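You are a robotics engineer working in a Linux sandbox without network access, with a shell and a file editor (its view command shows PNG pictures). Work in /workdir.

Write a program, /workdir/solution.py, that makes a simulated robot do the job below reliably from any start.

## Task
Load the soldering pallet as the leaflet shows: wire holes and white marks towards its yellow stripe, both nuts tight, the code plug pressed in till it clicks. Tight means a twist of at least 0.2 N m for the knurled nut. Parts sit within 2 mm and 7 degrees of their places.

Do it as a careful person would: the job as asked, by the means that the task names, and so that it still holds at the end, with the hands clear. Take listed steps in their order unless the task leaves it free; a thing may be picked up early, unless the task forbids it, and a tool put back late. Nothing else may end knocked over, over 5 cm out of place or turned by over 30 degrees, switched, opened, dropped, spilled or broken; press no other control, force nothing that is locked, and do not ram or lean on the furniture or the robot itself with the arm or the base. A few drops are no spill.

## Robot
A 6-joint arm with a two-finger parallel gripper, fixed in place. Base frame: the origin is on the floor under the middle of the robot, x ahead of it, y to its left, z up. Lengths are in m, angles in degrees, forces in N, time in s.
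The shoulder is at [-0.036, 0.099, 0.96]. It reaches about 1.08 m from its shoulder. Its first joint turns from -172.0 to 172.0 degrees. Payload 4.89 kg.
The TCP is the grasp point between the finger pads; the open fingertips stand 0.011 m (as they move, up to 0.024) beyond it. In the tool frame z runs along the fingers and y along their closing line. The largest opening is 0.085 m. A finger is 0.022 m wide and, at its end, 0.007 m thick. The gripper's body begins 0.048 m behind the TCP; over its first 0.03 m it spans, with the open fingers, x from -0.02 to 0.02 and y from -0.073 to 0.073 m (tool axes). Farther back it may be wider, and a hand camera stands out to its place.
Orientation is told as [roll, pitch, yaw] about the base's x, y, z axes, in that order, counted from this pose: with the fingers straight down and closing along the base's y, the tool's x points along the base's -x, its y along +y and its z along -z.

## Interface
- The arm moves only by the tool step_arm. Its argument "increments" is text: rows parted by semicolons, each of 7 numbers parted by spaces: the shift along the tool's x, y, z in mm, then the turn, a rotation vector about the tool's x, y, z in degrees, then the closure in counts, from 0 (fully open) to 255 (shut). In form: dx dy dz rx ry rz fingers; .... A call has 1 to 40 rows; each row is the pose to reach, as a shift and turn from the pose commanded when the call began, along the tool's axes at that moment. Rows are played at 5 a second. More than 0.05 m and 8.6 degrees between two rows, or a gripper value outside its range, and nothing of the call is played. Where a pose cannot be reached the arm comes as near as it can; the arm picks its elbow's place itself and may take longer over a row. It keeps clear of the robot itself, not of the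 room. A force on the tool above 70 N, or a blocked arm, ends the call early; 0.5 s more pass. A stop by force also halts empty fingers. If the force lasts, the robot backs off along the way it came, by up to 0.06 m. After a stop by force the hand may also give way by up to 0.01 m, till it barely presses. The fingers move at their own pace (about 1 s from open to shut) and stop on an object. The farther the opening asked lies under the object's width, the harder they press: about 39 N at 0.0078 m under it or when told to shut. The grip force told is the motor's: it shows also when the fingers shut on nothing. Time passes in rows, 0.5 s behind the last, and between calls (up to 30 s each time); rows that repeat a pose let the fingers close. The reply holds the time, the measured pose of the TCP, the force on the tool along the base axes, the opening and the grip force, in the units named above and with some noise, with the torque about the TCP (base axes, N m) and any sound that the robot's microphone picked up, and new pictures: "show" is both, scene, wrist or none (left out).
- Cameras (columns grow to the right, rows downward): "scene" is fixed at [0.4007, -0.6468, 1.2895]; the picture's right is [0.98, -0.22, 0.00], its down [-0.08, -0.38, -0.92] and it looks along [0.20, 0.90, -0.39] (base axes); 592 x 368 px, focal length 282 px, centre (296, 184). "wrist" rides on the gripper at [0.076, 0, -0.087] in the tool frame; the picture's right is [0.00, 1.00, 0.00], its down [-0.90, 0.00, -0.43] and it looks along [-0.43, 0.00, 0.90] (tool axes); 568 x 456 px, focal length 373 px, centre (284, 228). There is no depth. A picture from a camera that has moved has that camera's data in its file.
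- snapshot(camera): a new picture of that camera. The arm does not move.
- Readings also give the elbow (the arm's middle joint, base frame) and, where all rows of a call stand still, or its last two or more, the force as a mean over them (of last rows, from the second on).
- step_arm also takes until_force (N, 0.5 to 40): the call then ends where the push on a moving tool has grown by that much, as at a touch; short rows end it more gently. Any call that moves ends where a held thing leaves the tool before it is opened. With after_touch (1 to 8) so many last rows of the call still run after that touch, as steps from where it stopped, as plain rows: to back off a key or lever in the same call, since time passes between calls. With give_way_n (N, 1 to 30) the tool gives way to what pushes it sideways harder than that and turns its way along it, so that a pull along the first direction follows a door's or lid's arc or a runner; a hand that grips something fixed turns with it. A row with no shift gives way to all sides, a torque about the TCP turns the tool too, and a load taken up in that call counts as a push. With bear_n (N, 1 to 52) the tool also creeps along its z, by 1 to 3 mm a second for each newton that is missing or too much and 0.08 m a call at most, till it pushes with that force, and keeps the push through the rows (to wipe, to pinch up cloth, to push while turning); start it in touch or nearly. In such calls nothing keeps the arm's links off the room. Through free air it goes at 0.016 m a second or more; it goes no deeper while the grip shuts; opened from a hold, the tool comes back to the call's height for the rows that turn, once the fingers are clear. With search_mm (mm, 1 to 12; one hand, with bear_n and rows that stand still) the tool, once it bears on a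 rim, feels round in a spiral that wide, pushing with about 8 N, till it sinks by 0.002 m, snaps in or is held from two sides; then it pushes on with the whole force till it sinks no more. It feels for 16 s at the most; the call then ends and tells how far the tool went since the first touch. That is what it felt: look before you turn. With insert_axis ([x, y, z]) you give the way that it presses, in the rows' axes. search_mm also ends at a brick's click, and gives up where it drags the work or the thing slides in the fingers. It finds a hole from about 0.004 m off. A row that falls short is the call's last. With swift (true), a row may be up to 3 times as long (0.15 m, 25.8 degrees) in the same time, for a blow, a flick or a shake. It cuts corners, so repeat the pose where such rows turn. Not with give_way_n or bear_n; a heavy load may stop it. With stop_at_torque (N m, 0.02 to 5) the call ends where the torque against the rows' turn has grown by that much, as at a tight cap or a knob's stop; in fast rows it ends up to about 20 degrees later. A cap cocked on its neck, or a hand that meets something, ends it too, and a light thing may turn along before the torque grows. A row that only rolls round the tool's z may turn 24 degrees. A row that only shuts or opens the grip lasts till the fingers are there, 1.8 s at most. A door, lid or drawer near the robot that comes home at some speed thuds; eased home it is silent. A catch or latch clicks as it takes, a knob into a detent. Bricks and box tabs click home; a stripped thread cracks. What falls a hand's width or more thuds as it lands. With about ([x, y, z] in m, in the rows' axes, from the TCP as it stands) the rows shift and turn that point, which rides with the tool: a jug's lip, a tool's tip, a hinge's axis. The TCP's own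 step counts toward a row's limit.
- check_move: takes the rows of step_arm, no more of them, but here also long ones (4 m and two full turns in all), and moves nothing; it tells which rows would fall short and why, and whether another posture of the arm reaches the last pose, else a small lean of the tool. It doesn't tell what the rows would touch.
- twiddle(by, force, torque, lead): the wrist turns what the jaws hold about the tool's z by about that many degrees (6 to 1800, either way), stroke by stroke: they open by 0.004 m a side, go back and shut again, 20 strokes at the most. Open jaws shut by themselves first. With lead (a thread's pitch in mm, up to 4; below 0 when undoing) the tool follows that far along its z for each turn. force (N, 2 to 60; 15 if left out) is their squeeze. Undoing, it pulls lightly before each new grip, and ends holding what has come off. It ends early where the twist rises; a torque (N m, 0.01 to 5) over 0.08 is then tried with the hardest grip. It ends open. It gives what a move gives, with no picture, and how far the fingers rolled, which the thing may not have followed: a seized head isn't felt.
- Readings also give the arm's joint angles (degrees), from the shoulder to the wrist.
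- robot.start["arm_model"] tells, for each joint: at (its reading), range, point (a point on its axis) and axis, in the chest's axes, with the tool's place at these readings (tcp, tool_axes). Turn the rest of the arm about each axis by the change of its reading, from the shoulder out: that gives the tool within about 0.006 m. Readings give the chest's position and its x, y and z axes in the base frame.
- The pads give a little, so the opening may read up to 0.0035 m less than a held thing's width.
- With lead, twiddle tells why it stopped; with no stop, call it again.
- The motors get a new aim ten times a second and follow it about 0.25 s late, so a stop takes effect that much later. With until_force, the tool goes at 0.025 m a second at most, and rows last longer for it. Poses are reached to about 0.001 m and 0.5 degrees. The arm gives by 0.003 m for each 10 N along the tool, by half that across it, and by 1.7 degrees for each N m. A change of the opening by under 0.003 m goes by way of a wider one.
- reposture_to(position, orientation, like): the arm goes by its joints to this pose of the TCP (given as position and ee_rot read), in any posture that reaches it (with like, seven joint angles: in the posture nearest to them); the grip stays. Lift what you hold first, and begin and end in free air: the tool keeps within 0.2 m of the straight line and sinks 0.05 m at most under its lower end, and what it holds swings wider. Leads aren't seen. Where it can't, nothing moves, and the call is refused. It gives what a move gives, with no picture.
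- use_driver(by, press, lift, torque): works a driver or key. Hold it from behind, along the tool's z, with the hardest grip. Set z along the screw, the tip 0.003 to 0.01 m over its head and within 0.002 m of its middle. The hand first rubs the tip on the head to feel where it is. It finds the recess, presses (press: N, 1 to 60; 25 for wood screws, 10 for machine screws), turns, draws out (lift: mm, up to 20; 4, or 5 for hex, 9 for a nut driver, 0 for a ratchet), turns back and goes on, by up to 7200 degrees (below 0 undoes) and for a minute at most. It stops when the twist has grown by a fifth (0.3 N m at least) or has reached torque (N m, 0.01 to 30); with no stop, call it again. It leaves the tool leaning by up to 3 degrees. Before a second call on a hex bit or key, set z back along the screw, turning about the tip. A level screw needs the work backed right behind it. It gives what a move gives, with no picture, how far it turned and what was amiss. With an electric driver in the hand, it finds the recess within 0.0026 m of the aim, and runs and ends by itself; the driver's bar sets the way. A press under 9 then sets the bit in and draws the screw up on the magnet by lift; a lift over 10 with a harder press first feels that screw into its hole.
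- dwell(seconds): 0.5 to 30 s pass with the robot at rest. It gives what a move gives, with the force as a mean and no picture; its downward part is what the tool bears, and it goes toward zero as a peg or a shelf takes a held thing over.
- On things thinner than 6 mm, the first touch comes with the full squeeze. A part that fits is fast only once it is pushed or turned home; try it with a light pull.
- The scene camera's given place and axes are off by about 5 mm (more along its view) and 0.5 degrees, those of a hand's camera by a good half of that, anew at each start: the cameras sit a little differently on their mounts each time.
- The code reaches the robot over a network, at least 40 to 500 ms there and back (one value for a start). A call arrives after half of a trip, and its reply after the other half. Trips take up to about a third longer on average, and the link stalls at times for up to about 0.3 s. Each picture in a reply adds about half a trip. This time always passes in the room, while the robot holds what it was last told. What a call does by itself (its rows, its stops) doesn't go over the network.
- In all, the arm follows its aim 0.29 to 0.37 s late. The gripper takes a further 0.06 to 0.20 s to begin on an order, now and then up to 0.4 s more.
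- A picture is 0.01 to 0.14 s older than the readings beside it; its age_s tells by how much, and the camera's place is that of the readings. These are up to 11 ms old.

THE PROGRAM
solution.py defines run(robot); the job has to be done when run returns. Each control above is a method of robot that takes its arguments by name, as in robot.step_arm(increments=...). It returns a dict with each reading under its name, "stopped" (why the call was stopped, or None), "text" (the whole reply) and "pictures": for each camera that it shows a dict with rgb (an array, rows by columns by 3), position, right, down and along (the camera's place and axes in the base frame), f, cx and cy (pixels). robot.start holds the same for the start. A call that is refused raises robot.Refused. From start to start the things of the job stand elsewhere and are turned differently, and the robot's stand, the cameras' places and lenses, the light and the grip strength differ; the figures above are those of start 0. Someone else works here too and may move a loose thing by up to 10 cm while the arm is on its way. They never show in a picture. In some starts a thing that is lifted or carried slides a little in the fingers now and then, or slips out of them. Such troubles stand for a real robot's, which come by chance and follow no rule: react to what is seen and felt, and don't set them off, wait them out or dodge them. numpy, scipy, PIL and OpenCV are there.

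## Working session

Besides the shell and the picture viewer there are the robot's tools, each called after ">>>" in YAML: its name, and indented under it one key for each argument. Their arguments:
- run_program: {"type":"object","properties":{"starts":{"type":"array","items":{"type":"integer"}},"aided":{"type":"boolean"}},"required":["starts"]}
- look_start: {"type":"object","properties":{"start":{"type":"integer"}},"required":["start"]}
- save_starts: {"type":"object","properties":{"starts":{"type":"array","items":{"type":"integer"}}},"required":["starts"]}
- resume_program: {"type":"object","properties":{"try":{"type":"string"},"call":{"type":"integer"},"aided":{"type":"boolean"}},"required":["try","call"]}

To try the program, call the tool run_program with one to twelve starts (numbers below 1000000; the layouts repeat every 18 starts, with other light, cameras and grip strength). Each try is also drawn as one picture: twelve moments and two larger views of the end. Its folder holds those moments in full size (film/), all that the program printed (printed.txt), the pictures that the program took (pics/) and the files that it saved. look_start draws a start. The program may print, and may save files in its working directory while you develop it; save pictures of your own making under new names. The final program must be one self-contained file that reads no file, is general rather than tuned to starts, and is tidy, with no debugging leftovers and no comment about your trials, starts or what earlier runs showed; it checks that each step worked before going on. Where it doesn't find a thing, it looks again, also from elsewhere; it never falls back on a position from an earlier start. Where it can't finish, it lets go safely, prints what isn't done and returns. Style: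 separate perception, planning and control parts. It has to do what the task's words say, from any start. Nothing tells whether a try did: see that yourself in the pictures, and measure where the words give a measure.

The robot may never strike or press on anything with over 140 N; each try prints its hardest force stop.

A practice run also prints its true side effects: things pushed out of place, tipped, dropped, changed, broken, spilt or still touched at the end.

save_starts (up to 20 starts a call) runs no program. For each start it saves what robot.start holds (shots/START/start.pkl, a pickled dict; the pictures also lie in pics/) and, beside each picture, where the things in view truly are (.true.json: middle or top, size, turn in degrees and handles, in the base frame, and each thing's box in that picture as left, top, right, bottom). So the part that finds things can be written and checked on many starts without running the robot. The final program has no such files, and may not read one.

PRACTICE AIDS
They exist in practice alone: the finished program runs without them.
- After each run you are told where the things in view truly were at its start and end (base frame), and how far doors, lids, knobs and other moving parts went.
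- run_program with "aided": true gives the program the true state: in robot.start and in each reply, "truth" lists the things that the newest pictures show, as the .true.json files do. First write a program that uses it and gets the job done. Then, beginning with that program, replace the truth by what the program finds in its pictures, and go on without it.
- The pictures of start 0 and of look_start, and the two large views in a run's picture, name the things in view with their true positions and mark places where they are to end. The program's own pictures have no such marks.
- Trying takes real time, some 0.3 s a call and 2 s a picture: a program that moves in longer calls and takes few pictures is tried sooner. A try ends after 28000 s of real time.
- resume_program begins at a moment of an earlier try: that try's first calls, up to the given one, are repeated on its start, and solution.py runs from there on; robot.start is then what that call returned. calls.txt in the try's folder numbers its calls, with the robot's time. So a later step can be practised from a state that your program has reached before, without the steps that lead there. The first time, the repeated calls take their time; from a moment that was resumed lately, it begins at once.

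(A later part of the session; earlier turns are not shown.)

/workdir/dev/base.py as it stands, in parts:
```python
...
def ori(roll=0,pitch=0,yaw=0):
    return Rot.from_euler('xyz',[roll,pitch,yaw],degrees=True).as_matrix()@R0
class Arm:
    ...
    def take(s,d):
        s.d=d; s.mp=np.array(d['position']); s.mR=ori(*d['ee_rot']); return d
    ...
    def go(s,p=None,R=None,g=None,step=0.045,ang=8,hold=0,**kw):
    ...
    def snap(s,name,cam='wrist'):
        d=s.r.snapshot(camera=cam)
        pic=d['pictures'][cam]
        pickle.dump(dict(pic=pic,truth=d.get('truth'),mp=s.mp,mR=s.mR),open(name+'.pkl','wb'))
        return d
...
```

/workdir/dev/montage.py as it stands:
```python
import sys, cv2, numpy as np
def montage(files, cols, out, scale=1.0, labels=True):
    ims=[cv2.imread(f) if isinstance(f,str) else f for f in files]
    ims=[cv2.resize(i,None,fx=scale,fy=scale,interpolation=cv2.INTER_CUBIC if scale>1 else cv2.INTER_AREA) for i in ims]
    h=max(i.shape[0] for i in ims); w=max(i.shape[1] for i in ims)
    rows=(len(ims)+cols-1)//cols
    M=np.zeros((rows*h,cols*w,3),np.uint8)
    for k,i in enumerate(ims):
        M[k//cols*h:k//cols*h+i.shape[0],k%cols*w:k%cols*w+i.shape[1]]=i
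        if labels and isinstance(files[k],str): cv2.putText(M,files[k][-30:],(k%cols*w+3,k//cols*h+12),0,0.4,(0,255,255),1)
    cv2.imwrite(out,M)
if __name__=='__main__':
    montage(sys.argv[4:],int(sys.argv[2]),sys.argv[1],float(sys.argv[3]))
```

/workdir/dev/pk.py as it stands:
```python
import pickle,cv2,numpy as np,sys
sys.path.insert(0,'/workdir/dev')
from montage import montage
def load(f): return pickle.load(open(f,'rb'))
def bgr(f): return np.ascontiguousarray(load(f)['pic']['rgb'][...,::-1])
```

View /workdir/view/a.png

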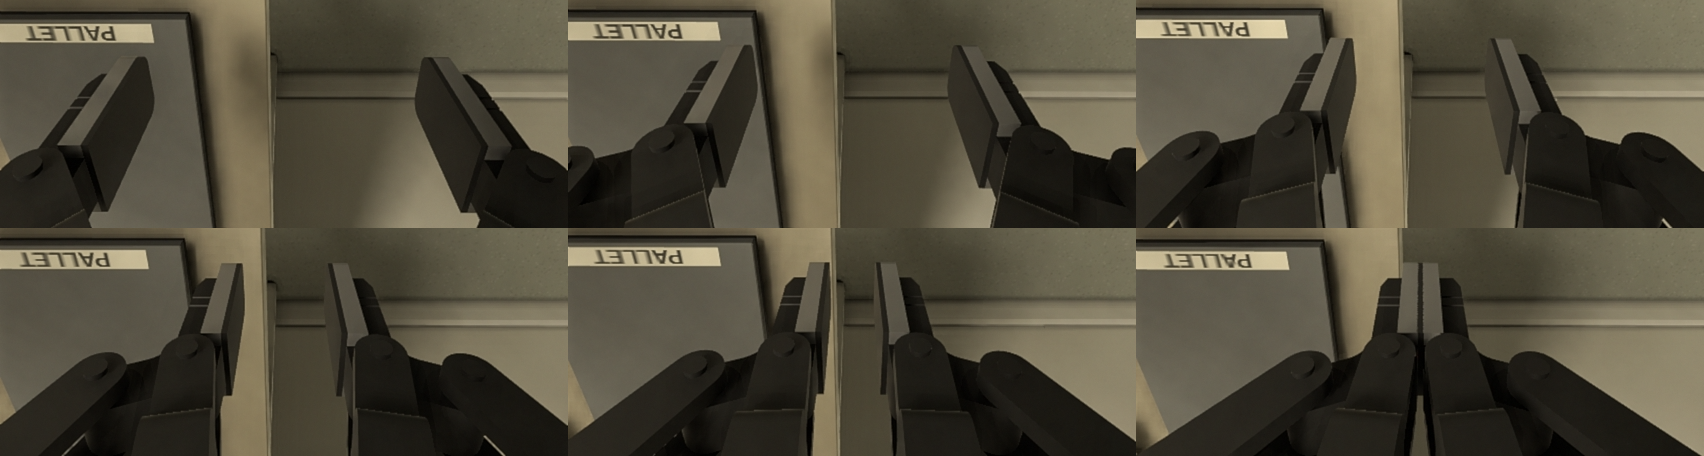

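```bash
cd /workdir
cat dev/base.py > solution.py; cat >> solution.py <<'E'
def head(d): return d['text'].split('clock')[0].strip()[:200]
def tip(gap): return 0.0243-(0.057-np.sqrt(0.057**2-max(gap/2-0.0046,0)**2))*0.94
def cnt(gap): return int(np.clip(round(255*(1-gap/0.0851)),0,255))
def run(robot):
    a=Arm(robot)
    def P(x,y,z): return np.array([0.625+y/1e3,0.385-x/1e3,0.74+z/1e3])
    def fine(p,R=None):
        a.go(p,R)
        for i in range(3):
            e=np.array(p)-a.mp
            if np.linalg.norm(e[:2])<0.0005: break
            a.go(a.p+e*[.6,.6,0])
    def wrap(x): return (x+180)%360-180
    def pick(name,c,ztip,w,yaw,opn=0.014):
        a.go([a.p[0],a.p[1],0.88]); a.go([c[0],c[1],0.86],ori(0,0,(yaw+np.degrees(np.arctan2(-a.R[1,0],-a.R[0,0])))/2),cnt(w+opn)); a.go(R=ori(0,0,yaw))
        fine([c[0],c[1],ztip+tip(w)+0.02]); fine([c[0],c[1],ztip+tip(w)]); a.snap(name+'_pre')
        d=a.go(g=cnt(w-0.008),hold=2); print(name,'gap',d['finger_gap'],d['grip_force'],a.mp); z=a.mp[2]
        a.go(a.p+[0,0,0.04]); a.snap(name+'_held'); a.go([a.p[0],a.p[1],0.86]); return z
    def put(name,p,yaw,w,h=0.012,opn=0.005):
        a.go([p[0],p[1],0.86],ori(0,0,(yaw+np.degrees(np.arctan2(-a.R[1,0],-a.R[0,0])))/2)); a.go(R=ori(0,0,yaw)); fine(p+[0,0,h]); a.snap(name+'_over')
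        d=a.go(a.p-[0,0,h+0.003],step=0.002,until_force=5); print(name,np.round((a.mp-p)*1e3,1),d['wrist_force'])
        if a.mp[2]-p[2]>0.002:
            d=a.take(robot.step_arm(increments='0 0 0 0 0 0 %d;0 0 0 0 0 0 %d'%(a.g,a.g),bear_n=10,search_mm=3)); a.p,a.R=a.mp.copy(),a.mR.copy()
            print(' search',np.round((a.mp-p)*1e3,1),d['wrist_force'],head(d))
        a.snap(name+'_in')
        if opn: a.go(g=cnt(w+opn)); a.go(a.p+[0,0,0.04]); a.snap(name+'_done')
    for i,(c,yaw) in enumerate((((0.728,0.556),113),((0.733,0.476),54),((0.722,0.677),-56))):
        k=90 if i<2 else -90
        gy=wrap(yaw+k-90); 
        gy=wrap(yaw+(180 if i==0 else 0))
        z=pick('t%d'%i,c,0.7495,0.012,gy); put('t%d'%i,P(-72+72*i,-21.3,13)+[0,0,z-0.74],wrap(gy-yaw-90),0.012)
    for i,(c,yaw) in enumerate((((0.407,0.625),127),((0.409,0.344),127),((0.729,0.367),173))):
        gy=wrap(yaw+180)
        z=pick('r%d'%i,c,0.7495,0.019,gy); put('r%d'%i,P(-72+72*i,14.1,13)+[0,0,z-0.74],wrap(gy-yaw-90),0.019)
    for i,(c,yaw) in enumerate((((0.485,0.465),-90),((0.485,0.385),90),((0.485,0.305),-90))):
        z=pick('b%d'%i,c,0.7495,0.046,0); put('b%d'%i,P(-72+72*i,0,31)+[0,0,z-0.753],0 if yaw<0 else 180,0.046,h=0.014)
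        a.go(a.p+[0,0,0.03],ori(0,0,60 if yaw>0 else 0))
    z=pick('bar',(0.583,0.194),0.7595,0.018,5); put('bar',P(0,-5.5,32.6)+[0,0,z-0.755],90,0.018,h=0.024)
    for i,c in enumerate(((0.545,0.366),(0.489,0.064))):
        z=pick('n%d'%i,c,0.7445,0.026,0,opn=0.01); put('n%d'%i,P(-124+248*i,-5.5,50)+[0,0,z-0.74],0,0.026,h=0.008,opn=0)
        for k in range(3):
            d=a.take(robot.twiddle(by=1800,force=20,torque=0.3,lead=1.0)); print(head(d),a.mp,d['ee_rot'],d['finger_gap'],d['clock'])
            a.snap('n%d_tw%d'%(i,k))
            if 'rose' in d['text'] or 'tight' in d['text']: break
        a.p,a.R=a.mp.copy(),a.mR.copy(); a.go(g=cnt(0.04)); a.go(a.p+[0,0,0.04])
    z=pick('p',(0.403,0.215),0.7595,0.015,0); put('p',P(122,37.5,8)+[0,0,z-0.74],0,0.015,h=0.018,opn=0)
    d=a.go(a.p-[0,0,0.015],step=0.001,until_force=30); print(head(d),a.mp); a.go(g=cnt(0.025)); a.go(a.p+[0,0,0.06]); a.snap('end')
E
```

```text
(no output)
```

>>> run_program:
  starts: [13]

```text
start 13: the program ran to its end; ended at 544 s after 348 calls; force stops 1, the hardest at 70 N; side effects: none; picture: runs/006_start13/film.png
truly, at the start (base frame, m): cube relay middle [0.407, 0.625, 0.751], turned 127.0 degrees; relay board middle [0.485, 0.465, 0.754], turned -90.0 degrees; screw terminal middle [0.728, 0.556, 0.751], turned 113.0 degrees; cube relay middle [0.409, 0.344, 0.751], turned 127.0 degrees; relay board middle [0.485, 0.385, 0.754], turned 90.0 degrees; screw terminal middle [0.733, 0.476, 0.751], turned 54.0 degrees; cube relay middle [0.729, 0.367, 0.751], turned 173.0 degrees; relay board middle [0.485, 0.305, 0.754], turned -90.0 degrees; clamp bar middle [0.583, 0.194, 0.761], turned 5.0 degrees; knurled nut middle [0.489, 0.064, 0.746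], turned -56.0 degrees; knurled nut middle [0.545, 0.366, 0.746], turned -85.0 degrees; code plug middle [0.403, 0.215, 0.757], turned 132.0 degrees; clamp parts block middle [0.58, 0.166, 0.747], turned -85.0 degrees; soldering pallet middle [0.625, 0.385, 0.766], turned -90.0 degrees; small board rest middle [0.485, 0.385, 0.746], turned -90.0 degrees; leaflet middle [0.866, 0.376, 0.873], turned -89.0 degrees
truly, at the end (base frame, m): cube relay middle [0.674, 0.447, 0.768], turned -88.0 degrees; relay board middle [0.593, 0.456, 0.761], turned -87.0 degrees; cube relay middle [0.642, 0.379, 0.768], turned -87.0 degrees; relay board middle [0.592, 0.382, 0.761], turned -87.0 degrees; cube relay middle [0.628, 0.293, 0.748], turned -97.0 degrees; relay board middle [0.618, 0.313, 0.761], turned -92.0 degrees; clamp bar middle [0.616, 0.387, 0.768], turned 92.0 degrees; knurled nut middle [0.618, 0.261, 0.78], turned 167.0 degrees; knurled nut middle [0.62, 0.509, 0.78], turned 158.0 degrees; code plug middle [0.663, 0.263, 0.757], turned 130.0 degrees; clamp parts block middle [0.58, 0.166, 0.747], turned -85.0 degrees; soldering pallet middle [0.659, 0.45, 0.766], turned -87.0 degrees; leaflet middle [0.866, 0.376, 0.873], turned -89.0 degrees; small board rest middle [0.485, 0.385, 0.746], turned -90.0 degrees; board case middle [0.705, 0.01, 0.748], turned -6.0 degrees; blue mailer left inner wall middle [0.535, -0.027, 0.741], turned to 0.0 degrees (shut 90.0, open 0.0)
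truly, parts that move: blue mailer left inner wall turns from 90 (shut) to 0 (open) degrees: 0 at the start, 0 to 0 on the way, 0 at the end; blue mailer left wall top turns from 90 (shut) to 0 (open) degrees: 0 at the start, 0 to 0 on the way, 0 at the end
2 [ -5.4 -13.6 -25.7] [-1.5, -0.6, 1.4]
r0 gap 0.0193 16.4 [0.4066 0.6251 0.7727]
STOP stopped in row 4: the force on the tool changed by as much as was asked; the commanded pose now lies on the row's line, as far along as the tool got
r0 [-0.9 -0.1 17.4] [1.0, 0.4, 1.8]
 search [ 0.2 -4.  17.1] [-0.3, 0.3, 5.7] 
r1 gap 0.0188 22.0 [0.4086 0.3436 0.7712]
STOP stopped in row 3: the force on the tool changed by as much as was asked; the commanded pose now lies on the row's line, as far along as the tool got
r1 [-0.6 -0.3  9.4] [-0.3, -0.5, 0.9]
 search [-4.9 -2.6  6.9] [0.4, -2.0, 7.7] 
r2 gap 0.019 21.7 [0.7284 0.3675 0.7697]
STOP stopped in row 4: the force on the tool changed by as much as was asked; the commanded pose now lies on the row's line, as far along as the tool got
r2 [-0.6  0.2  7. ] [-4.2, -2.1, 2.6]
 search [-8.2 -7.8  6.9] [2.1, -0.1, 8.5] 
b0 gap 0.0456 21.5 [0.4849 0.4648 0.7685]
STOP stopped in row 3: the force on the tool changed by as much as was asked; the commanded pose now lies on the row's line, as far along as the tool got
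b0 [0.3 0.4 8.8] [-0.1, 0.2, -0.7]
 search [ 0.2 -2.7  6.8] [1.1, 0.1, 8.6] 
b1 gap 0.0462 21.6 [0.4851 0.385  0.7679]
STOP stopped in row 4: the force on the tool changed by as much as was asked; the commanded pose now lies on the row's line, as far along as the tool got
b1 [-0.4 -0.8 10.3] [0.7, 0.4, -1.4]
 search [-2.  -2.2  6.6] [0.1, -3.1, 9.1] 
b2 gap 0.0459 21.9 [0.4846 0.3054 0.7679]
STOP stopped in row 8: the force on the tool changed by as much as was asked; the commanded pose now lies on the row's line, as far along as the tool got
b2 [-0.4 -0.7  0.6] [-0.1, -0.4, 1.0]
bar gap 0.0181 17.1 [0.5829 0.1934 0.7835]
STOP stopped in row 13: the force on the tool changed by as much as was asked; the commanded pose now lies on the row's line, as far along as the tool got
bar [-0.2 -0.6  4.2] [-0.2, -0.2, 0.5]
 search [-4.1  1.1 -5.7] [0.5, -0.3, 0.7] 
n0 gap 0.0262 21.3 [0.545  0.3659 0.7677]
n0 [-0.3 -0.3 -3.5] [0.1, 0.1, 0.0]
 [0.6193 0.5088 0.8113] [0.2, -0.1, 60.0] 0.0 448.9
 [0.6193 0.5088 0.8113] [0.2, -0.1, 60.0] 0.0 451.6
 [0.6194 0.5088 0.8113] [0.2, -0.1, 60.0] 0.0 454.2
n1 gap 0.0259 21.3 [0.489  0.0629 0.7676]
n1 [-1.1 -0.2 -3.9] [0.8, 0.6, 0.1]
 [0.6187 0.2612 0.811 ] [0.0, -0.2, 40.1] 0.0 502.6
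 [0.6187 0.2612 0.8109] [0.0, -0.2, 40.1] 0.0 505.3
 [0.6187 0.2612 0.811 ] [0.0, -0.2, 40.1] 0.0 507.9
p gap 0.0148 13.5 [0.4026 0.2151 0.783 ]
p [-0.4 -1.  -2.8] [-0.6, 0.1, 0.3]
 [0.6634 0.2625 0.7786]
```

```bash
cd /workdir; grep -v '^STOP stopped in row .*as much as' runs/006_start13/printed.txt | head -12 | cut -c1-220; python3 - <<'E'
import sys; sys.path.insert(0,'dev')
from pk import *
D='runs/006_start13/'
def c(n):
    im=bgr(D+n+'.pkl')[170:400,140:430]
    im=np.clip(im.astype(float)*1.3,0,255).astype(np.uint8); cv2.putText(im,n,(3,12),0,0.45,(0,255,255),1); return im
montage([c(p+s) for p in ('t0','t1','t2') for s in ('_pre','_held','_over','_in','_done')],5,'view/a.png',1.2)
E
```

```text
t0 gap 0.0125 15.7 [0.7282 0.5563 0.7734]
t0 [0.  0.6 6.3] [0.4, 0.4, 1.0]
 search [0.  0.  1.2] [0.2, -0.4, 1.0] 
t1 gap 0.0121 17.6 [0.733  0.4759 0.7731]
t1 [-0.2 -0.1  0.9] [1.3, -0.5, 0.4]
t2 gap 0.0036 0.1 [0.7146 0.6597 0.777 ]
STOP stopped in row 1: the force on the tool passed its limit at 70 N (the readings are from after the stop); the commanded pose is now the measured one
t2 [ -5.4 -13.6 -25.7] [-1.5, -0.6, 1.4]
r0 gap 0.0193 16.4 [0.4066 0.6251 0.7727]
r0 [-0.9 -0.1 17.4] [1.0, 0.4, 1.8]
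 search [ 0.2 -4.  17.1] [-0.3, 0.3, 5.7] 
r1 gap 0.0188 22.0 [0.4086 0.3436 0.7712]
```

View /workdir/view/a.png

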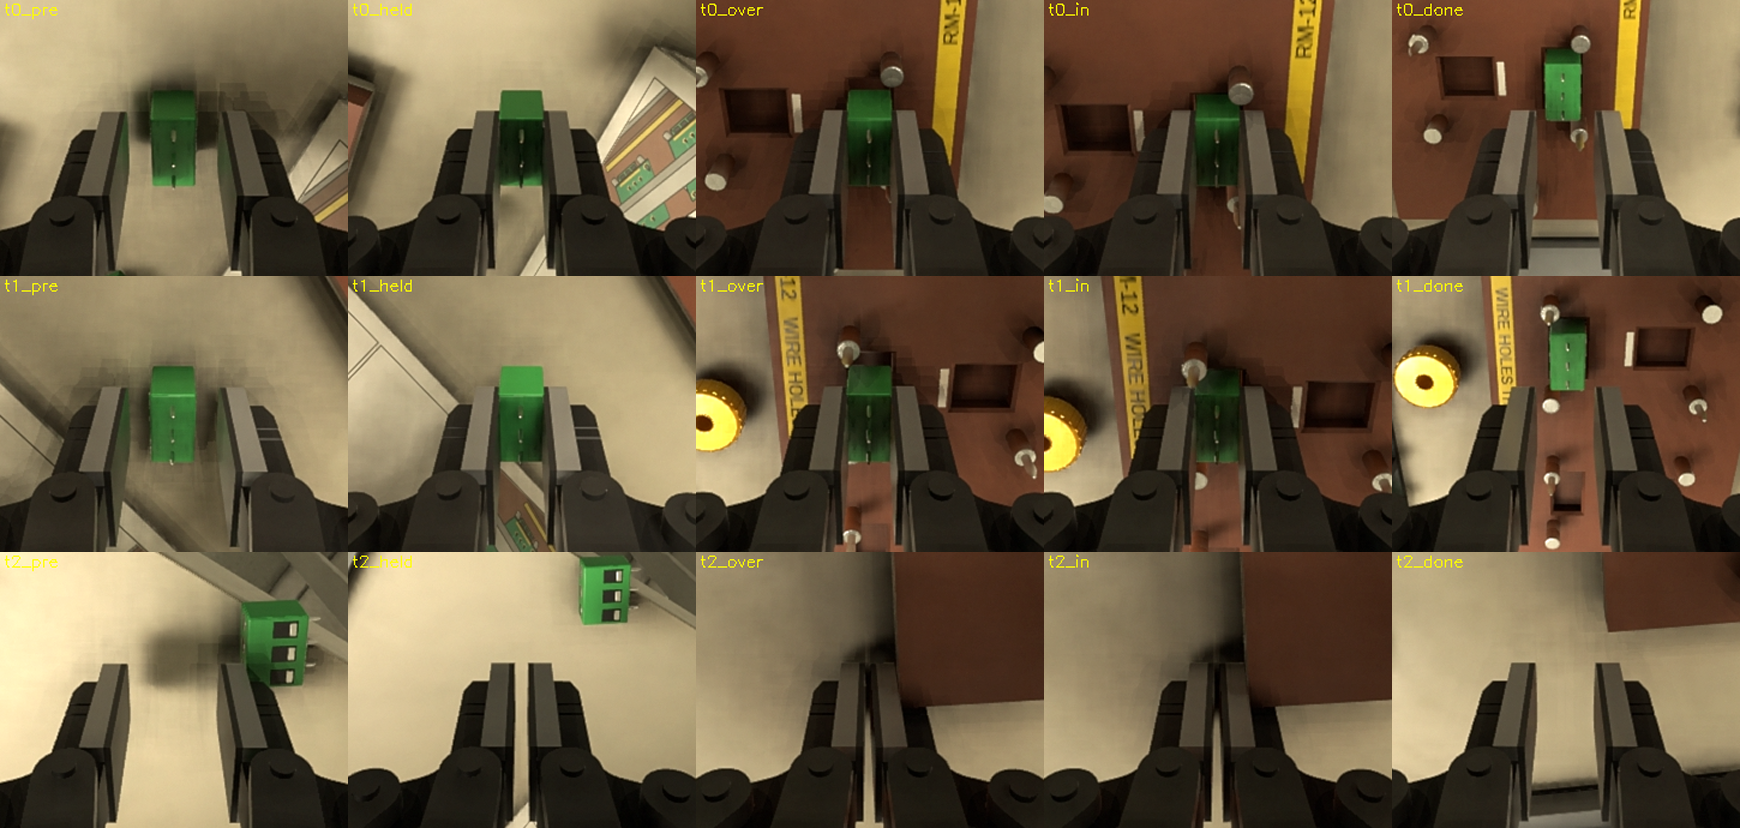

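```bash
cd /workdir
mkdir -p dev/src; cat > dev/src/00_head.py <<'E'
"""Loads the soldering pallet: terminals, relays, boards, clamp bar, nuts and code plug.

The file has five parts: geometry and the shapes of the things, perception, planning,
control, and the job that ties them together. Lengths are in metres unless a name or a
comment says millimetres, angles are in degrees, and a pose is a 4 x 4 matrix.
"""
from dataclasses import dataclass, field
from itertools import combinations, product

import cv2
import numpy as np
from scipy import ndimage
from scipy.spatial.transform import Rotation

# ======================================================================================
# Geometry
# ======================================================================================

MM = 0.001
X, Y, Z = np.eye(3)


def unit(v):
    v = np.asarray(v, float)
    return v / np.maximum(np.linalg.norm(v, axis=-1, keepdims=True), 1e-12)


def pose(rotation=np.eye(3), position=(0.0, 0.0, 0.0)):
    """One pose, or a stack of them."""
    rotation, position = np.asarray(rotation, float), np.asarray(position, float)
    result = np.zeros(np.broadcast_shapes(rotation.shape[:-2], position.shape[:-1]) + (4, 4))
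    result[..., :3, :3], result[..., :3, 3], result[..., 3, 3] = rotation, position, 1.0
    return result


def inverse(T):
    back = np.swapaxes(T[..., :3, :3], -1, -2)
    return pose(back, -(back @ T[..., :3, 3:])[..., 0])


def apply(T, points):
    """Points (n, 3) under one pose or a stack of poses; a single point under one pose."""
    points = np.asarray(points, float)
    if points.ndim == 1:
        return T[..., :3, :3] @ points + T[..., :3, 3]
    return points @ np.swapaxes(T[..., :3, :3], -1, -2) + T[..., None, :3, 3]


def turn(axis, degrees):
    """Rotation matrix about an axis; a stack of them for several angles."""
    return Rotation.from_rotvec(np.radians(degrees)[..., None] * unit(axis)).as_matrix()


def turn_onto(a, b):
    """The smallest rotation that takes direction a to direction b."""
    axis = np.cross(a, b)
    if np.linalg.norm(axis) < 1e-9:
        axis = np.cross(a, X if abs(unit(a)[0]) < 0.9 else Y)
    return turn(axis, angle(a, b))


def shifted(T, by):
    return pose(T[..., :3, :3], T[..., :3, 3] + by)


def angle(a, b):
    return np.degrees(np.arccos(np.clip(np.sum(unit(a) * unit(b), axis=-1), -1, 1)))


def turn_between(A, B):
    trace = np.sum(A[..., :3, :3] * B[..., :3, :3], axis=(-1, -2))
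    return np.degrees(np.arccos(np.clip((trace - 1) / 2, -1, 1)))


def distance(A, B):
    return np.linalg.norm(A[..., :3, 3] - B[..., :3, 3], axis=-1)


def blend(A, B, share):
    """The poses that lie so far along the straight way from A to B."""
    share = np.asarray(share, float)[..., None]
    spin = Rotation.from_matrix(B[:3, :3] @ A[:3, :3].T).as_rotvec()
    return pose(Rotation.from_rotvec(share * spin).as_matrix() @ A[:3, :3],
                A[:3, 3] + share * (B[:3, 3] - A[:3, 3]))


def nudged(T, change):
    """T shifted by change[:3] and turned about its own origin by change[3:] (radians)."""
    return pose(Rotation.from_rotvec(change[..., 3:]).as_matrix() @ T[..., :3, :3],
                T[..., :3, 3] + change[..., :3])


def level(heading, position):
    """A pose that stands upright with its x axis along the heading."""
    return pose(turn(Z, np.degrees(np.arctan2(heading[1], heading[0]))), position)


E
cat > dev/src/15_hand.py <<'E'
# ---- The hand ------------------------------------------------------------------------

FULL_GAP = 0.0851
CAMERA_MOUNT = pose(np.c_[Y, unit([-0.9038, 0, -0.428]), unit([-0.428, 0, 0.9038])],
                    [0.076, 0, -0.087])


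def fingertip(gap):
    """How far the fingertips stand beyond the TCP; they swing back as they open."""
    link = 0.057
    return 0.0243 - 0.94 * (link - np.sqrt(link ** 2 - max(gap / 2 - 0.0046, 0) ** 2))


def finger_boxes(gap):
    """Pad, back and knuckle of both fingers, as (low, high) corners in the tool frame."""
    tip, boxes = fingertip(gap), []
    for half_width, inner, outer, near, far in ((11, 0, 7.3, 0, 38), (8, 7, 13, 5, 40),
                                                (19.5, 0, 24, 38, 62)):
        for side in (-1, 1):
            ys = sorted(side * (gap / 2 + y * MM) for y in (inner, outer))
            boxes.append((np.array([-half_width * MM, ys[0], tip - far * MM]),
                          np.array([half_width * MM, ys[1], tip - near * MM])))
    return boxes


def box_skin(low, high, spacing):
    """Points on the surface of a box."""
    axes = [np.linspace(a, b, max(2, int(np.ceil((b - a) / spacing)) + 1))
            for a, b in zip(low, high)]
    points = np.array(list(product(*axes)))
    return points[np.any(np.isclose(points, low) | np.isclose(points, high), axis=1)]


def hand_spheres(gap):
    """The hand as spheres (x, y, z, radius) in the tool frame, finest at the fingertips."""
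    skins = [box_skin(low, high, spacing) for (low, high), spacing in
             zip(finger_boxes(gap), (0.0055, 0.0055, 0.008, 0.008, 0.014, 0.014))]
    reach = 0.058 + 0.015 * gap / FULL_GAP
    skins.append(box_skin([-0.02, -reach, -0.078], [0.02, reach, -0.048], 0.03))
    skin = np.vstack(skins)
    body = [[0, 0, z, 0.046] for z in np.arange(-0.105, -0.25, -0.027)]
    body += [[0.081, 0, -0.097, 0.024], [0.055, 0, -0.11, 0.016], [-0.04, 0, -0.105, 0.028]]
    return np.vstack([np.c_[skin, np.zeros(len(skin))], body])


E
cat > dev/src/40_kin.py <<'E'
# ======================================================================================
# Planning
# ======================================================================================

class Kinematics:
    """Closed-form inverse kinematics of the arm, elbow up, from the robot's own arm model."""

    def __init__(self, start):
        model = start["arm_model"]
        joints = [0, 1, 3, 4, 5, 6]
        points = np.array(model["point"])[joints] + start["chest position"]
        side = unit(model["axis"][1])
        self.limits = np.array(model["range"], float)[joints]
        self.shoulder = points[0]
        self.upper, self.fore = (np.linalg.norm(np.cross(points[i + 1] - points[i], side))
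                                 for i in (1, 2))
        self.elbow_offset = (points[2] - points[0]) @ side
        self.wrist_offset = (points[4] - points[0]) @ side
        self.wrist_link = abs((points[5] - points[4]) @ unit(model["axis"][5]))
        tcp = np.array(model["tcp"]) + start["chest position"]
        self.tool_length = (tcp - points[4]) @ unit(model["axis"][6])

    def _wrist(self, position, forward):
        centre = position - self.tool_length * forward - self.shoulder
        radius = np.maximum(np.hypot(centre[..., 0], centre[..., 1]), self.wrist_offset)
        swing = np.arctan2(centre[..., 1], centre[..., 0]) - np.arcsin(self.wrist_offset / radius)
        out = np.stack([np.cos(swing), np.sin(swing), 0 * swing], axis=-1)
        side = np.cross(Z, out)
        return centre, swing, out, side, unit(np.cross(forward, side))

    def solve(self, tools):
        """Joint angles, whether they can be taken, and spheres along the links."""
        forward = tools[..., :3, 2]
        centre, swing, out, side, link = self._wrist(tools[..., :3, 3], forward)
        knuckle = centre - self.wrist_link * link
        along, up = np.sum(knuckle * out, axis=-1), knuckle[..., 2]
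        bend = np.arccos(np.clip((along ** 2 + up ** 2 - self.upper ** 2 - self.fore ** 2)
                                 / (2 * self.upper * self.fore), -1, 1))
        lift = np.arctan2(along, up) - np.arctan2(self.fore * np.sin(bend),
                                                  self.upper + self.fore * np.cos(bend))
        pitch = lift + bend + np.arctan2(link[..., 2], np.sum(link * out, axis=-1))
        yaw = np.arccos(np.clip(np.sum(forward * side, axis=-1), -1, 1))
        roll = np.arctan2(np.sum(tools[..., :3, 0] * np.cross(link, forward), axis=-1),
                          -np.sum(tools[..., :3, 0] * link, axis=-1))
        joints = np.degrees(np.stack([swing, lift, bend, pitch, yaw, roll], axis=-1))
        low = np.maximum(self.limits[:, 0] + 2, [-180, -180, 16, -180, 22, -180])
        high = np.minimum(self.limits[:, 1] - 2, [180, 180, 180, 270, 158, 180])
        usable = np.all((joints > low) & (joints < high), axis=-1)

        elbow = self.upper * (np.sin(lift)[..., None] * out + np.cos(lift)[..., None] * Z)
        elbow = elbow + self.elbow_offset * side
        forearm_end = knuckle - (self.wrist_offset - self.elbow_offset) * side
        links = [centre + 0.015 * link, centre - 0.05 * link, knuckle - 0.015 * link,
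                 knuckle - 0.06 * side, forearm_end - 0.015 * side]
        links += [forearm_end + share * (elbow - forearm_end) for share in (0.2, 0.4, 0.7, 1.0)]
        return joints, usable, np.stack(links, axis=-2) + self.shoulder

    def sweep(self, A, B, steps):
        """Poses from A to B in a straight line, with the last joint inside its range."""
        share = np.arange(1, steps + 1) / steps
        position = A[:3, 3] + share[:, None] * (B[:3, 3] - A[:3, 3])
        forward = blend(pose(), pose(turn_onto(A[:3, 2], B[:3, 2])), share)[:, :3, :3] @ A[:3, 2]
        first, last = np.radians(self.solve(np.array([A, B]))[0][:, 5])
        roll = (first + share * (last - first))[:, None]
        link = self._wrist(position, forward)[4]
        across = np.sin(roll) * np.cross(link, forward) - np.cos(roll) * link
        return pose(np.stack([across, np.cross(forward, across), forward], axis=-1), position)


@dataclass
class Box:
    """An obstacle."""
    pose: np.ndarray
    half: np.ndarray

    def gaps(self, points):
        """Signed distance of points to the box."""
        over = np.abs((points - self.pose[:3, 3]) @ self.pose[:3, :3]) - self.half
        return np.linalg.norm(np.maximum(over, 0), axis=-1) + np.minimum(over.max(axis=-1), 0)


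def box_between(frame, low, high):
    low, high = np.asarray(low, float), np.asarray(high, float)
    return Box(frame @ pose(position=(low + high) / 2), (high - low) / 2)


def clearance(centres, radii, boxes, far=0.03):
    """The least gap between each set of spheres (n, m, 3) and the boxes, up to `far`."""
    least = np.full(len(centres), far)
    if not len(centres):
        return least
    middle = centres.mean(axis=1)
    spread = (np.linalg.norm(centres - middle[:, None], axis=-1) + radii).max(axis=1)
    for box in boxes:
        near = box.gaps(middle) - spread < least
        if near.any():
            least[near] = np.minimum(least[near], (box.gaps(centres[near]) - radii).min(axis=1))
    return least


LINK_RADIUS = 0.056


class Mover:
    """Finds tool poses and ways that the arm can take without touching anything."""

    def __init__(self, kinematics):
        self.kinematics = kinematics

    def room(self, tools, gap, boxes, load=None):
        """The gap that arm, hand and load keep to the boxes; -1 where the arm can't go."""
        tools = np.asarray(tools).reshape(-1, 4, 4)
        _, usable, links = self.kinematics.solve(tools)
        room = np.where(usable, clearance(links, LINK_RADIUS, boxes), -1.0)
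        spheres = hand_spheres(gap)
        groups = [spheres[spheres[:, 2] < -0.03], spheres[spheres[:, 2] >= -0.03]]
        if load is not None:
            groups.append(np.c_[load, np.zeros(len(load))])
        for group in groups:
            open_ = room > -0.004
            room[open_] = np.minimum(room[open_], clearance(apply(tools[open_], group[:, :3]),
                                                            group[:, 3], boxes))
        return room

    def effort(self, start, tools):
        """How far the joints have to turn, in degrees, the last one counting half."""
        change = self.kinematics.solve(tools)[0] - self.kinematics.solve(start)[0]
        return np.abs(change * [1, 1, 1, 1, 1, 0.5]).max(axis=-1)

    def _leg(self, A, B):
        steps = max(1, int(np.ceil(distance(A, B) / 0.04)))
        while True:
            rows = self.kinematics.sweep(A, B, steps)
            if turn_between(np.concatenate([A[None], rows[:-1]]), rows).max() < 8.2:
                return rows
            steps += 1 + steps // 8

    def route(self, start, goal, gap, boxes, load=None, margin=0.012):
        """Rows from start to goal: straight if that is free, else over raised corners."""
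        end_room = self.room([start, goal], gap, boxes, load)
        if end_room[1] < -0.5:
            return None
        inward = [unit((self.kinematics.shoulder - T[:3, 3]) * [1, 1, 0]) for T in (start, goal)]
        base = max(start[2, 3], goal[2, 3])
        ways = [[]]
        for rise, pull, upright in product((0.0, 0.03, 0.07, 0.13, 0.2), (0.0, 0.05, 0.14), (0, 1)):
            corners = [shifted(T, (base + rise - T[2, 3]) * Z + pull * way)
                       for T, way in zip((start, goal), inward)]
            if upright:
                corners[1:1] = [pose(turn_onto(T[:3, 2], -Z) @ T[:3, :3], T[:3, 3])
                                for T in corners]
            ways.append(corners)
        for corners in ways:
            stops = [start]
            for stop in corners + [goal]:
                if distance(stops[-1], stop) > 1e-4 or turn_between(stops[-1], stop) > 0.1:
                    stops.append(stop)
            if len(stops) == 1:
                return goal[None]
            rows = np.concatenate([self._leg(A, B) for A, B in zip(stops, stops[1:])])
            if not self.kinematics.solve(rows)[1].all():
                continue
            before = np.concatenate([start[None], rows[:-1]])
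            samples = np.concatenate([blend(A, B, [0.35, 0.7, 1]) for A, B in zip(before, rows)])
            needed = np.minimum.reduce([np.full(len(samples), margin)] + [
                room - 0.001 + 0.15 * distance(samples, T) for room, T in zip(end_room, (start, goal))])
            if np.all(self.room(samples, gap, boxes, load) >= needed):
                return rows
        return None

    def viewpoints(self, target, direction, reach, above=8.0):
        """Tool poses from which the camera sees the target, looking along the direction.

        The target appears `above` degrees over the picture's centre, clear of the fingers."""
        aimed = turn_onto(Z, direction) @ turn(Z, np.arange(0, 360, 15.0)) @ turn(X, -above)
        return pose(aimed, target - reach * unit(direction)) @ inverse(CAMERA_MOUNT)


E
cat > dev/src/60_arm.py <<'E'
# ======================================================================================
# Control
# ======================================================================================

class Arm:
    """Turns poses into rows, and keeps track of the commanded and the measured pose."""

    def __init__(self, robot):
        self.robot = robot
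        self._read(robot.start)
        self.aim = self.pose.copy()
        self.opening = self.gap

    def _read(self, reply):
        self.reply = reply
        rotation = Rotation.from_euler("xyz", reply["ee_rot"], degrees=True).as_matrix()
        self.pose = pose(rotation @ np.diag([-1.0, 1.0, -1.0]), reply["position"])
        self.gap = reply["finger_gap"]
        self.force = np.array(reply.get("mean force", reply["wrist_force"]))
        return reply

    def _rows(self, poses):
        counts = int(np.clip(round(255 * (1 - self.opening / FULL_GAP)), 0, 255))
        steps = inverse(self.aim) @ np.asarray(poses)
        numbers = np.c_[steps[:, :3, 3] / MM,
                        Rotation.from_matrix(steps[:, :3, :3]).as_rotvec(degrees=True)]
        return "; ".join(" ".join(f"{v:.3f}" for v in row) + f" {counts}" for row in numbers)

    def play(self, poses, show="none", **options):
        """Runs through the poses. False if the robot stopped or fell short."""
        poses = np.asarray(poses)
        for first in range(0, len(poses), 40):
            rows = poses[first:first + 40]
            extra = {"show": show} if show != "none" and first + 40 >= len(poses) else {}
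            reply = self._read(self.robot.step_arm(increments=self._rows(rows), **options, **extra))
            if (reply["stopped"] or distance(self.pose, rows[-1]) > 0.005
                    or turn_between(self.pose, rows[-1]) > 2):
                self.aim = self.pose.copy()
                return False
            self.aim = rows[-1].copy()
        return True

    def slide(self, goal, step=0.02, rest=0, **options):
        """Moves in a straight line, in rows of the given length."""
        count = max(1, int(np.ceil(max(distance(self.aim, goal) / step,
                                       turn_between(self.aim, goal) / 6))))
        share = np.r_[np.arange(1, count + 1) / count, np.ones(rest)]
        return self.play(blend(self.aim, goal, share), **options)

    def set_opening(self, opening):
        self.opening = float(np.clip(opening, 0, FULL_GAP))
        self.play([self.aim])


E
cat > dev/build.sh <<'E'
#!/bin/bash
cd /workdir; cat dev/src/*.py "$@" > solution.py; python3 -c "import ast;ast.parse(open('solution.py').read())"
E
chmod +x dev/build.sh
cat > dev/collect.py <<'E'
import pickle
def run(robot):
    arm=Arm(robot); mv=Mover(Kinematics(robot.start)); arm.set_opening(FULL_GAP)
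    truth={}
    def note(t):
        for x in t or []: truth[(x['name'],tuple(np.round(x['centre'],2)))]=x
    note(robot.start['truth'])
    boxes=[box_between(pose(),[0,-1,0.6],[1.2,1,0.795]),Box(pose(position=robot.start['pictures']['scene']['position']),np.ones(3)*.05)]
    shots={}
    def look(name,target,direction,reach,yaw=None,above=8.0):
        c=mv.viewpoints(np.array(target,float),unit(direction),reach,above)
        room=mv.room(c,FULL_GAP,boxes)
        cost=mv.effort(arm.aim,c)*.3+angle(c[:,:3,2],-Z)
        if yaw is not None: cost=angle(c[:,:3,1],turn(Z,yaw)@Y)
        for i in np.argsort(cost):
            if room[i]<0.004: continue
            rows=mv.route(arm.aim,c[i],FULL_GAP,boxes)
            if rows is None: continue
            ok=arm.play(list(rows)+[rows[-1]]*2,show='wrist')
            if not ok: print('short',name,arm.reply['stopped'],np.round(mv.kinematics.solve(c[i])[0]),arm.reply['joint angles']); return False
            note(arm.reply['truth']); p=dict(arm.reply['pictures']['wrist']); p['rgb']=cv2.imencode('.png',p['rgb'])[1]
            shots[name]=dict(pic=p,tool=arm.pose,gap=arm.gap,target=target); return True
        return False
    look('over0',[0.6,0.33,0.74],[0.35,0,-1],0.52,0)
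    get=lambda n:[x for k,x in truth.items() if k[0]==n]
    if not get('soldering pallet'): look('over1',[0.6,0.42,0.74],[0.5,0,-1],0.55,0)
    P=np.array(get('soldering pallet')[0]['centre'])*[1,1,0]+[0,0,.74]
    if not get('leaflet'): look('over2',P+[.15,0,0.05],[0.8,0,-1],0.62,0)
    L=[x for x in get('leaflet') if x['centre'][1]>P[1]-0.2]; print('leaflets',[(np.round(np.array(x['centre'])-P,3).tolist(),x['yaw']) for x in get('leaflet')],P)
    foot=(L[0]['centre'][0]-0.0965 if L else P[0]+0.11)-0.005
    boxes.append(box_between(pose(turn(Y,36),[foot,P[1],0.74]),[0,-0.8,0],[0.1,0.22,0.33]))
    for i,(dx,dy) in enumerate([(-.13,.22),(-.13,.04),(-.13,-.14),(-.13,-.32),(.05,-.32),(.05,-.14),(.05,.04),(.05,.22)]):
        if not look('survey%d'%i,P+[dx,dy,0],[0.1 if dx<0 else 0.33,0,-1],0.36,0,above=10): print('no survey',i)
    for i,(az,tilt,reach) in enumerate([(0,5,.26),(90,35,.24),(0,45,.24),(-90,35,.24),(180,15,.24)]):
        if not look('cal%d'%i,P+[0,0,.02],turn(Z,az)@turn(Y,-tilt)@-Z,reach): print('no cal',i)
    for n in('screw terminal','cube relay','relay board','knurled nut','code plug','clamp bar'):
        for j,x in enumerate(get(n)):
            k=0
            for az in (0,120,-120,60,-60,180,30,-30):
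                if k<3 and look('%s%d_%d'%(n.split()[1],j,k),x['centre'],turn(Z,az)@turn(Y,-33.)@-Z,0.27 if n=='clamp bar' else 0.185): k+=1
            if k<3: print(n,j,k)
    print({n:len(get(n)) for n in('screw terminal','cube relay','relay board','knurled nut','code plug','clamp bar')})
    pickle.dump(dict(shots=shots,truth=list(truth.values()),start=robot.start),open('data.pkl','wb'))
E
dev/build.sh dev/collect.py; python3 - <<'E'
import pickle,time
exec(open('solution.py').read())
d=pickle.load(open('shots/0/start.pkl','rb'))
k=Kinematics(d); print(vars(k))
R0=np.diag([-1.,1,-1])
for p,e in (([0.6637, 0.3775, 1.0803],[0,-25,-.2]),([0.6698, 0.3846, 0.8477],[.1,25.1,.2])):
    print(np.round(k.solve(pose(Rotation.from_euler('xyz',e,degrees=True).as_matrix()@R0,p))[0],1))
print(len(hand_spheres(.02)))
import glob
for f in sorted(glob.glob('runs/003_start13/*.pkl'))[:6]:
    s=pickle.load(open(f,'rb')); c=s['pic']; T=inverse(pose(s['mR'],s['mp']))@pose(np.c_[c['right'],c['down'],c['along']],c['position']); print(np.round(T[:3,2:].T.ravel(),4))
E
```

```text
{'limits': array([[-170.,  170.],
       [ -95.,  112.],
       [   2.,  164.],
       [ -66.,  273.],
       [-170.,  170.],
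       [-175.,  175.]]), 'shoulder': array([0.0599, 0.    , 0.96  ]), 'upper': np.float64(0.42497026530526044), 'fore': np.float64(0.39205025172674374), 'elbow_offset': np.float64(0.007020079968051733), 'wrist_offset': np.float64(0.13401679124567378), 'wrist_link': np.float64(0.09999172962370052), 'tool_length': np.float64(0.24205775080168276)}
[ 24.7  19.6  85.2 127.7 100.2  22.8]
[18.8 51.6 55.8 83.4 82.1 17. ]
389
[-4.308e-01 -3.000e-04  9.025e-01  7.670e-02 -1.000e-04 -8.700e-02]
[-4.306e-01 -0.000e+00  9.026e-01  7.640e-02  1.000e-04 -8.720e-02]
[-4.299e-01  1.000e-03  9.029e-01  7.620e-02 -1.000e-04 -8.710e-02]
[-4.304e-01  2.000e-04  9.026e-01  7.650e-02 -3.000e-04 -8.710e-02]
[-4.301e-01  1.200e-03  9.028e-01  7.630e-02 -1.000e-04 -8.730e-02]
[-4.308e-01  9.000e-04  9.024e-01  7.620e-02  2.000e-04 -8.700e-02]
```

```bash
cd /workdir; python3 - <<'E'
s=open('dev/src/15_hand.py').read()
s=s.replace("""CAMERA_MOUNT = pose(np.c_[Y, unit([-0.9038, 0, -0.428]), unit([-0.428, 0, 0.9038])],
                    [0.076, 0, -0.087])""","""CAMERA_MOUNT = pose(turn(Y, -25.5) @ turn(Z, 90.0), [0.076, 0, -0.087])""")
open('dev/src/15_hand.py','w').write(s)
E
dev/build.sh dev/collect.py; python3 -c "
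exec(open('solution.py').read()); print(CAMERA_MOUNT.round(3))"
```

```text
[[ 0.    -0.903 -0.431  0.076]
 [ 1.     0.     0.     0.   ]
 [ 0.    -0.431  0.903 -0.087]
 [ 0.     0.     0.     1.   ]]
```

>>> run_program:
  starts: [17]
  aided: true

```text
start 17: the program crashed; ended at 6 s after 3 calls; force stops 0; side effects: none; picture: runs/007_start17/film.png
truly, at the start (base frame, m): screw terminal middle [0.516, 0.583, 0.751], turned 88.0 degrees; cube relay middle [0.708, 0.593, 0.748], turned -12.0 degrees; relay board middle [0.601, 0.511, 0.754], turned -95.0 degrees; screw terminal middle [0.523, 0.665, 0.751], turned -17.0 degrees; cube relay middle [0.764, 0.644, 0.748], turned -176.0 degrees; relay board middle [0.594, 0.431, 0.754], turned 85.0 degrees; screw terminal middle [0.84, 0.42, 0.751], turned 12.0 degrees; cube relay middle [0.819, 0.584, 0.751], turned -1.0 degrees; relay board middle [0.587, 0.352, 0.754], turned -95.0 degrees; clamp bar middle [0.567, 0.123, 0.761], turned -87.0 degrees; knurled nut middle [0.595, 0.317, 0.749], turned -173.0 degrees; knurled nut middle [0.516, 0.409, 0.746], turned 71.0 degrees; code plug middle [0.728, 0.049, 0.757], turned 94.0 degrees; plug carton middle [0.542, 0.075, 0.748], turned -85.0 degrees; blue mailer left inner wall middle [0.635, 0.023, 0.741], turned to 0.0 degrees (shut 90.0, open 0.0); blue mailer left wall top middle [0.635, -0.009, 0.741], turned to 0.0 degrees (shut 90.0, open 0.0)
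truly, at the end (base frame, m): screw terminal middle [0.516, 0.583, 0.751], turned 88.0 degrees; cube relay middle [0.708, 0.593, 0.748], turned -12.0 degrees; relay board middle [0.601, 0.511, 0.754], turned -95.0 degrees; screw terminal middle [0.523, 0.665, 0.751], turned -17.0 degrees; cube relay middle [0.764, 0.644, 0.748], turned -176.0 degrees; relay board middle [0.594, 0.431, 0.754], turned 85.0 degrees; screw terminal middle [0.84, 0.42, 0.751], turned 12.0 degrees; cube relay middle [0.819, 0.584, 0.751], turned -1.0 degrees; relay board middle [0.587, 0.352, 0.754], turned -95.0 degrees; clamp bar middle [0.567, 0.123, 0.761], turned -87.0 degrees; knurled nut middle [0.595, 0.317, 0.749], turned -173.0 degrees; knurled nut middle [0.516, 0.409, 0.746], turned 71.0 degrees; code plug middle [0.728, 0.049, 0.757], turned 94.0 degrees; small board rest middle [0.594, 0.431, 0.746], turned -95.0 degrees
truly, parts that move: blue mailer left inner wall turns from 90 (shut) to 0 (open) degrees: 0 at the start, 0 to 0 on the way, 0 at the end; blue mailer left wall top turns from 90 (shut) to 0 (open) degrees: 0 at the start, 0 to 0 on the way, 0 at the end
Traceback (most recent call last):
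  File "solution.py", line 400, in run
    P=np.array(get('soldering pallet')[0]['centre'])*[1,1,0]+[0,0,.74]
               ~~~~~~~~~~~~~~~~~~~~~~~^^^
IndexError: list index out of range
```

```bash
cd /workdir; ls runs/007_start17/pics; python3 dev/montage.py view/a.png 3 1 $(ls runs/007_start17/pics/*wrist.png)
```

```text
000_scene.json
000_scene.png
000_wrist.json
000_wrist.png
002_wrist.json
002_wrist.png
003_wrist.json
003_wrist.png
```

View /workdir/view/a.png

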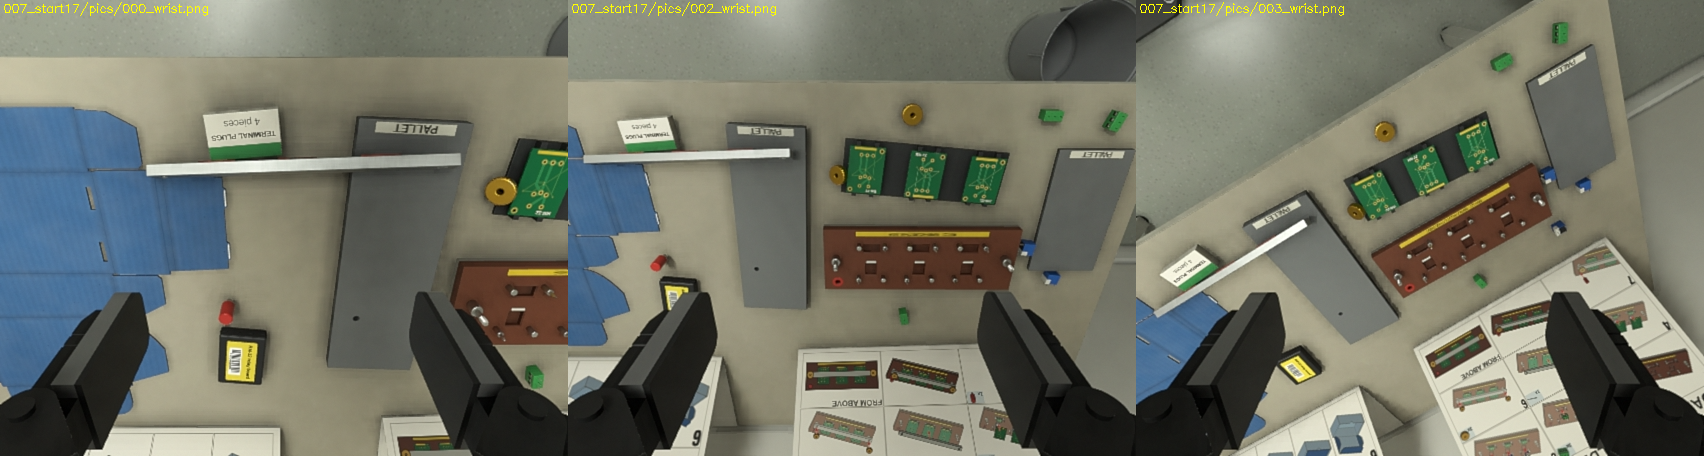

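```bash
cd /workdir; python3 - <<'E'
s=open('dev/collect.py').read()
a=s.index("    if not get('soldering pallet')"); b=s.index("    boxes.append(box_between(pose(turn(Y,36)")
s=s[:a]+"""    p=arm.reply['pictures']['wrist']; im=cv2.GaussianBlur(p['rgb'].astype(np.float32),(0,0),1.5)+2
    im/=np.median(im[:280].reshape(-1,3),axis=0); m=(im[...,0]>1.45*im[...,1])&(im[...,0]>1.45*im[...,2])&(im[...,1]<1.7*im[...,2])
    lab,n=ndimage.label(ndimage.binary_closing(m,iterations=3)); big=np.argmax(np.bincount(lab.ravel())[1:])+1
    r,c=np.nonzero(lab==big); ray=np.c_[(c-283.5)/p['f'],(r-227.5)/p['f'],np.ones(len(r))]@np.array([p['right'],p['down'],p['along']])
    w=p['position']+ray*((0.76-p['position'][2])/ray[:,2])[:,None]
    rect=cv2.minAreaRect((w[:,:2]*1000).astype(np.float32)); P=np.r_[np.array(rect[0])/1000,0.74]
    print('pallet',np.round(P,3),np.round(rect[1]),round(rect[2]))
    foot=P[0]+0.105
"""+s[b:]
s=s.replace("start=robot.start)","start=robot.start,P=P)").replace("    print({n:len","    print('leaflets',[(np.round(np.array(x['centre'])-P,3).tolist(),x['yaw']) for x in get('leaflet')])\n    print({n:len")
open('dev/collect.py','w').write(s)
E
dev/build.sh dev/collect.py
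```

```text
(no output)
```

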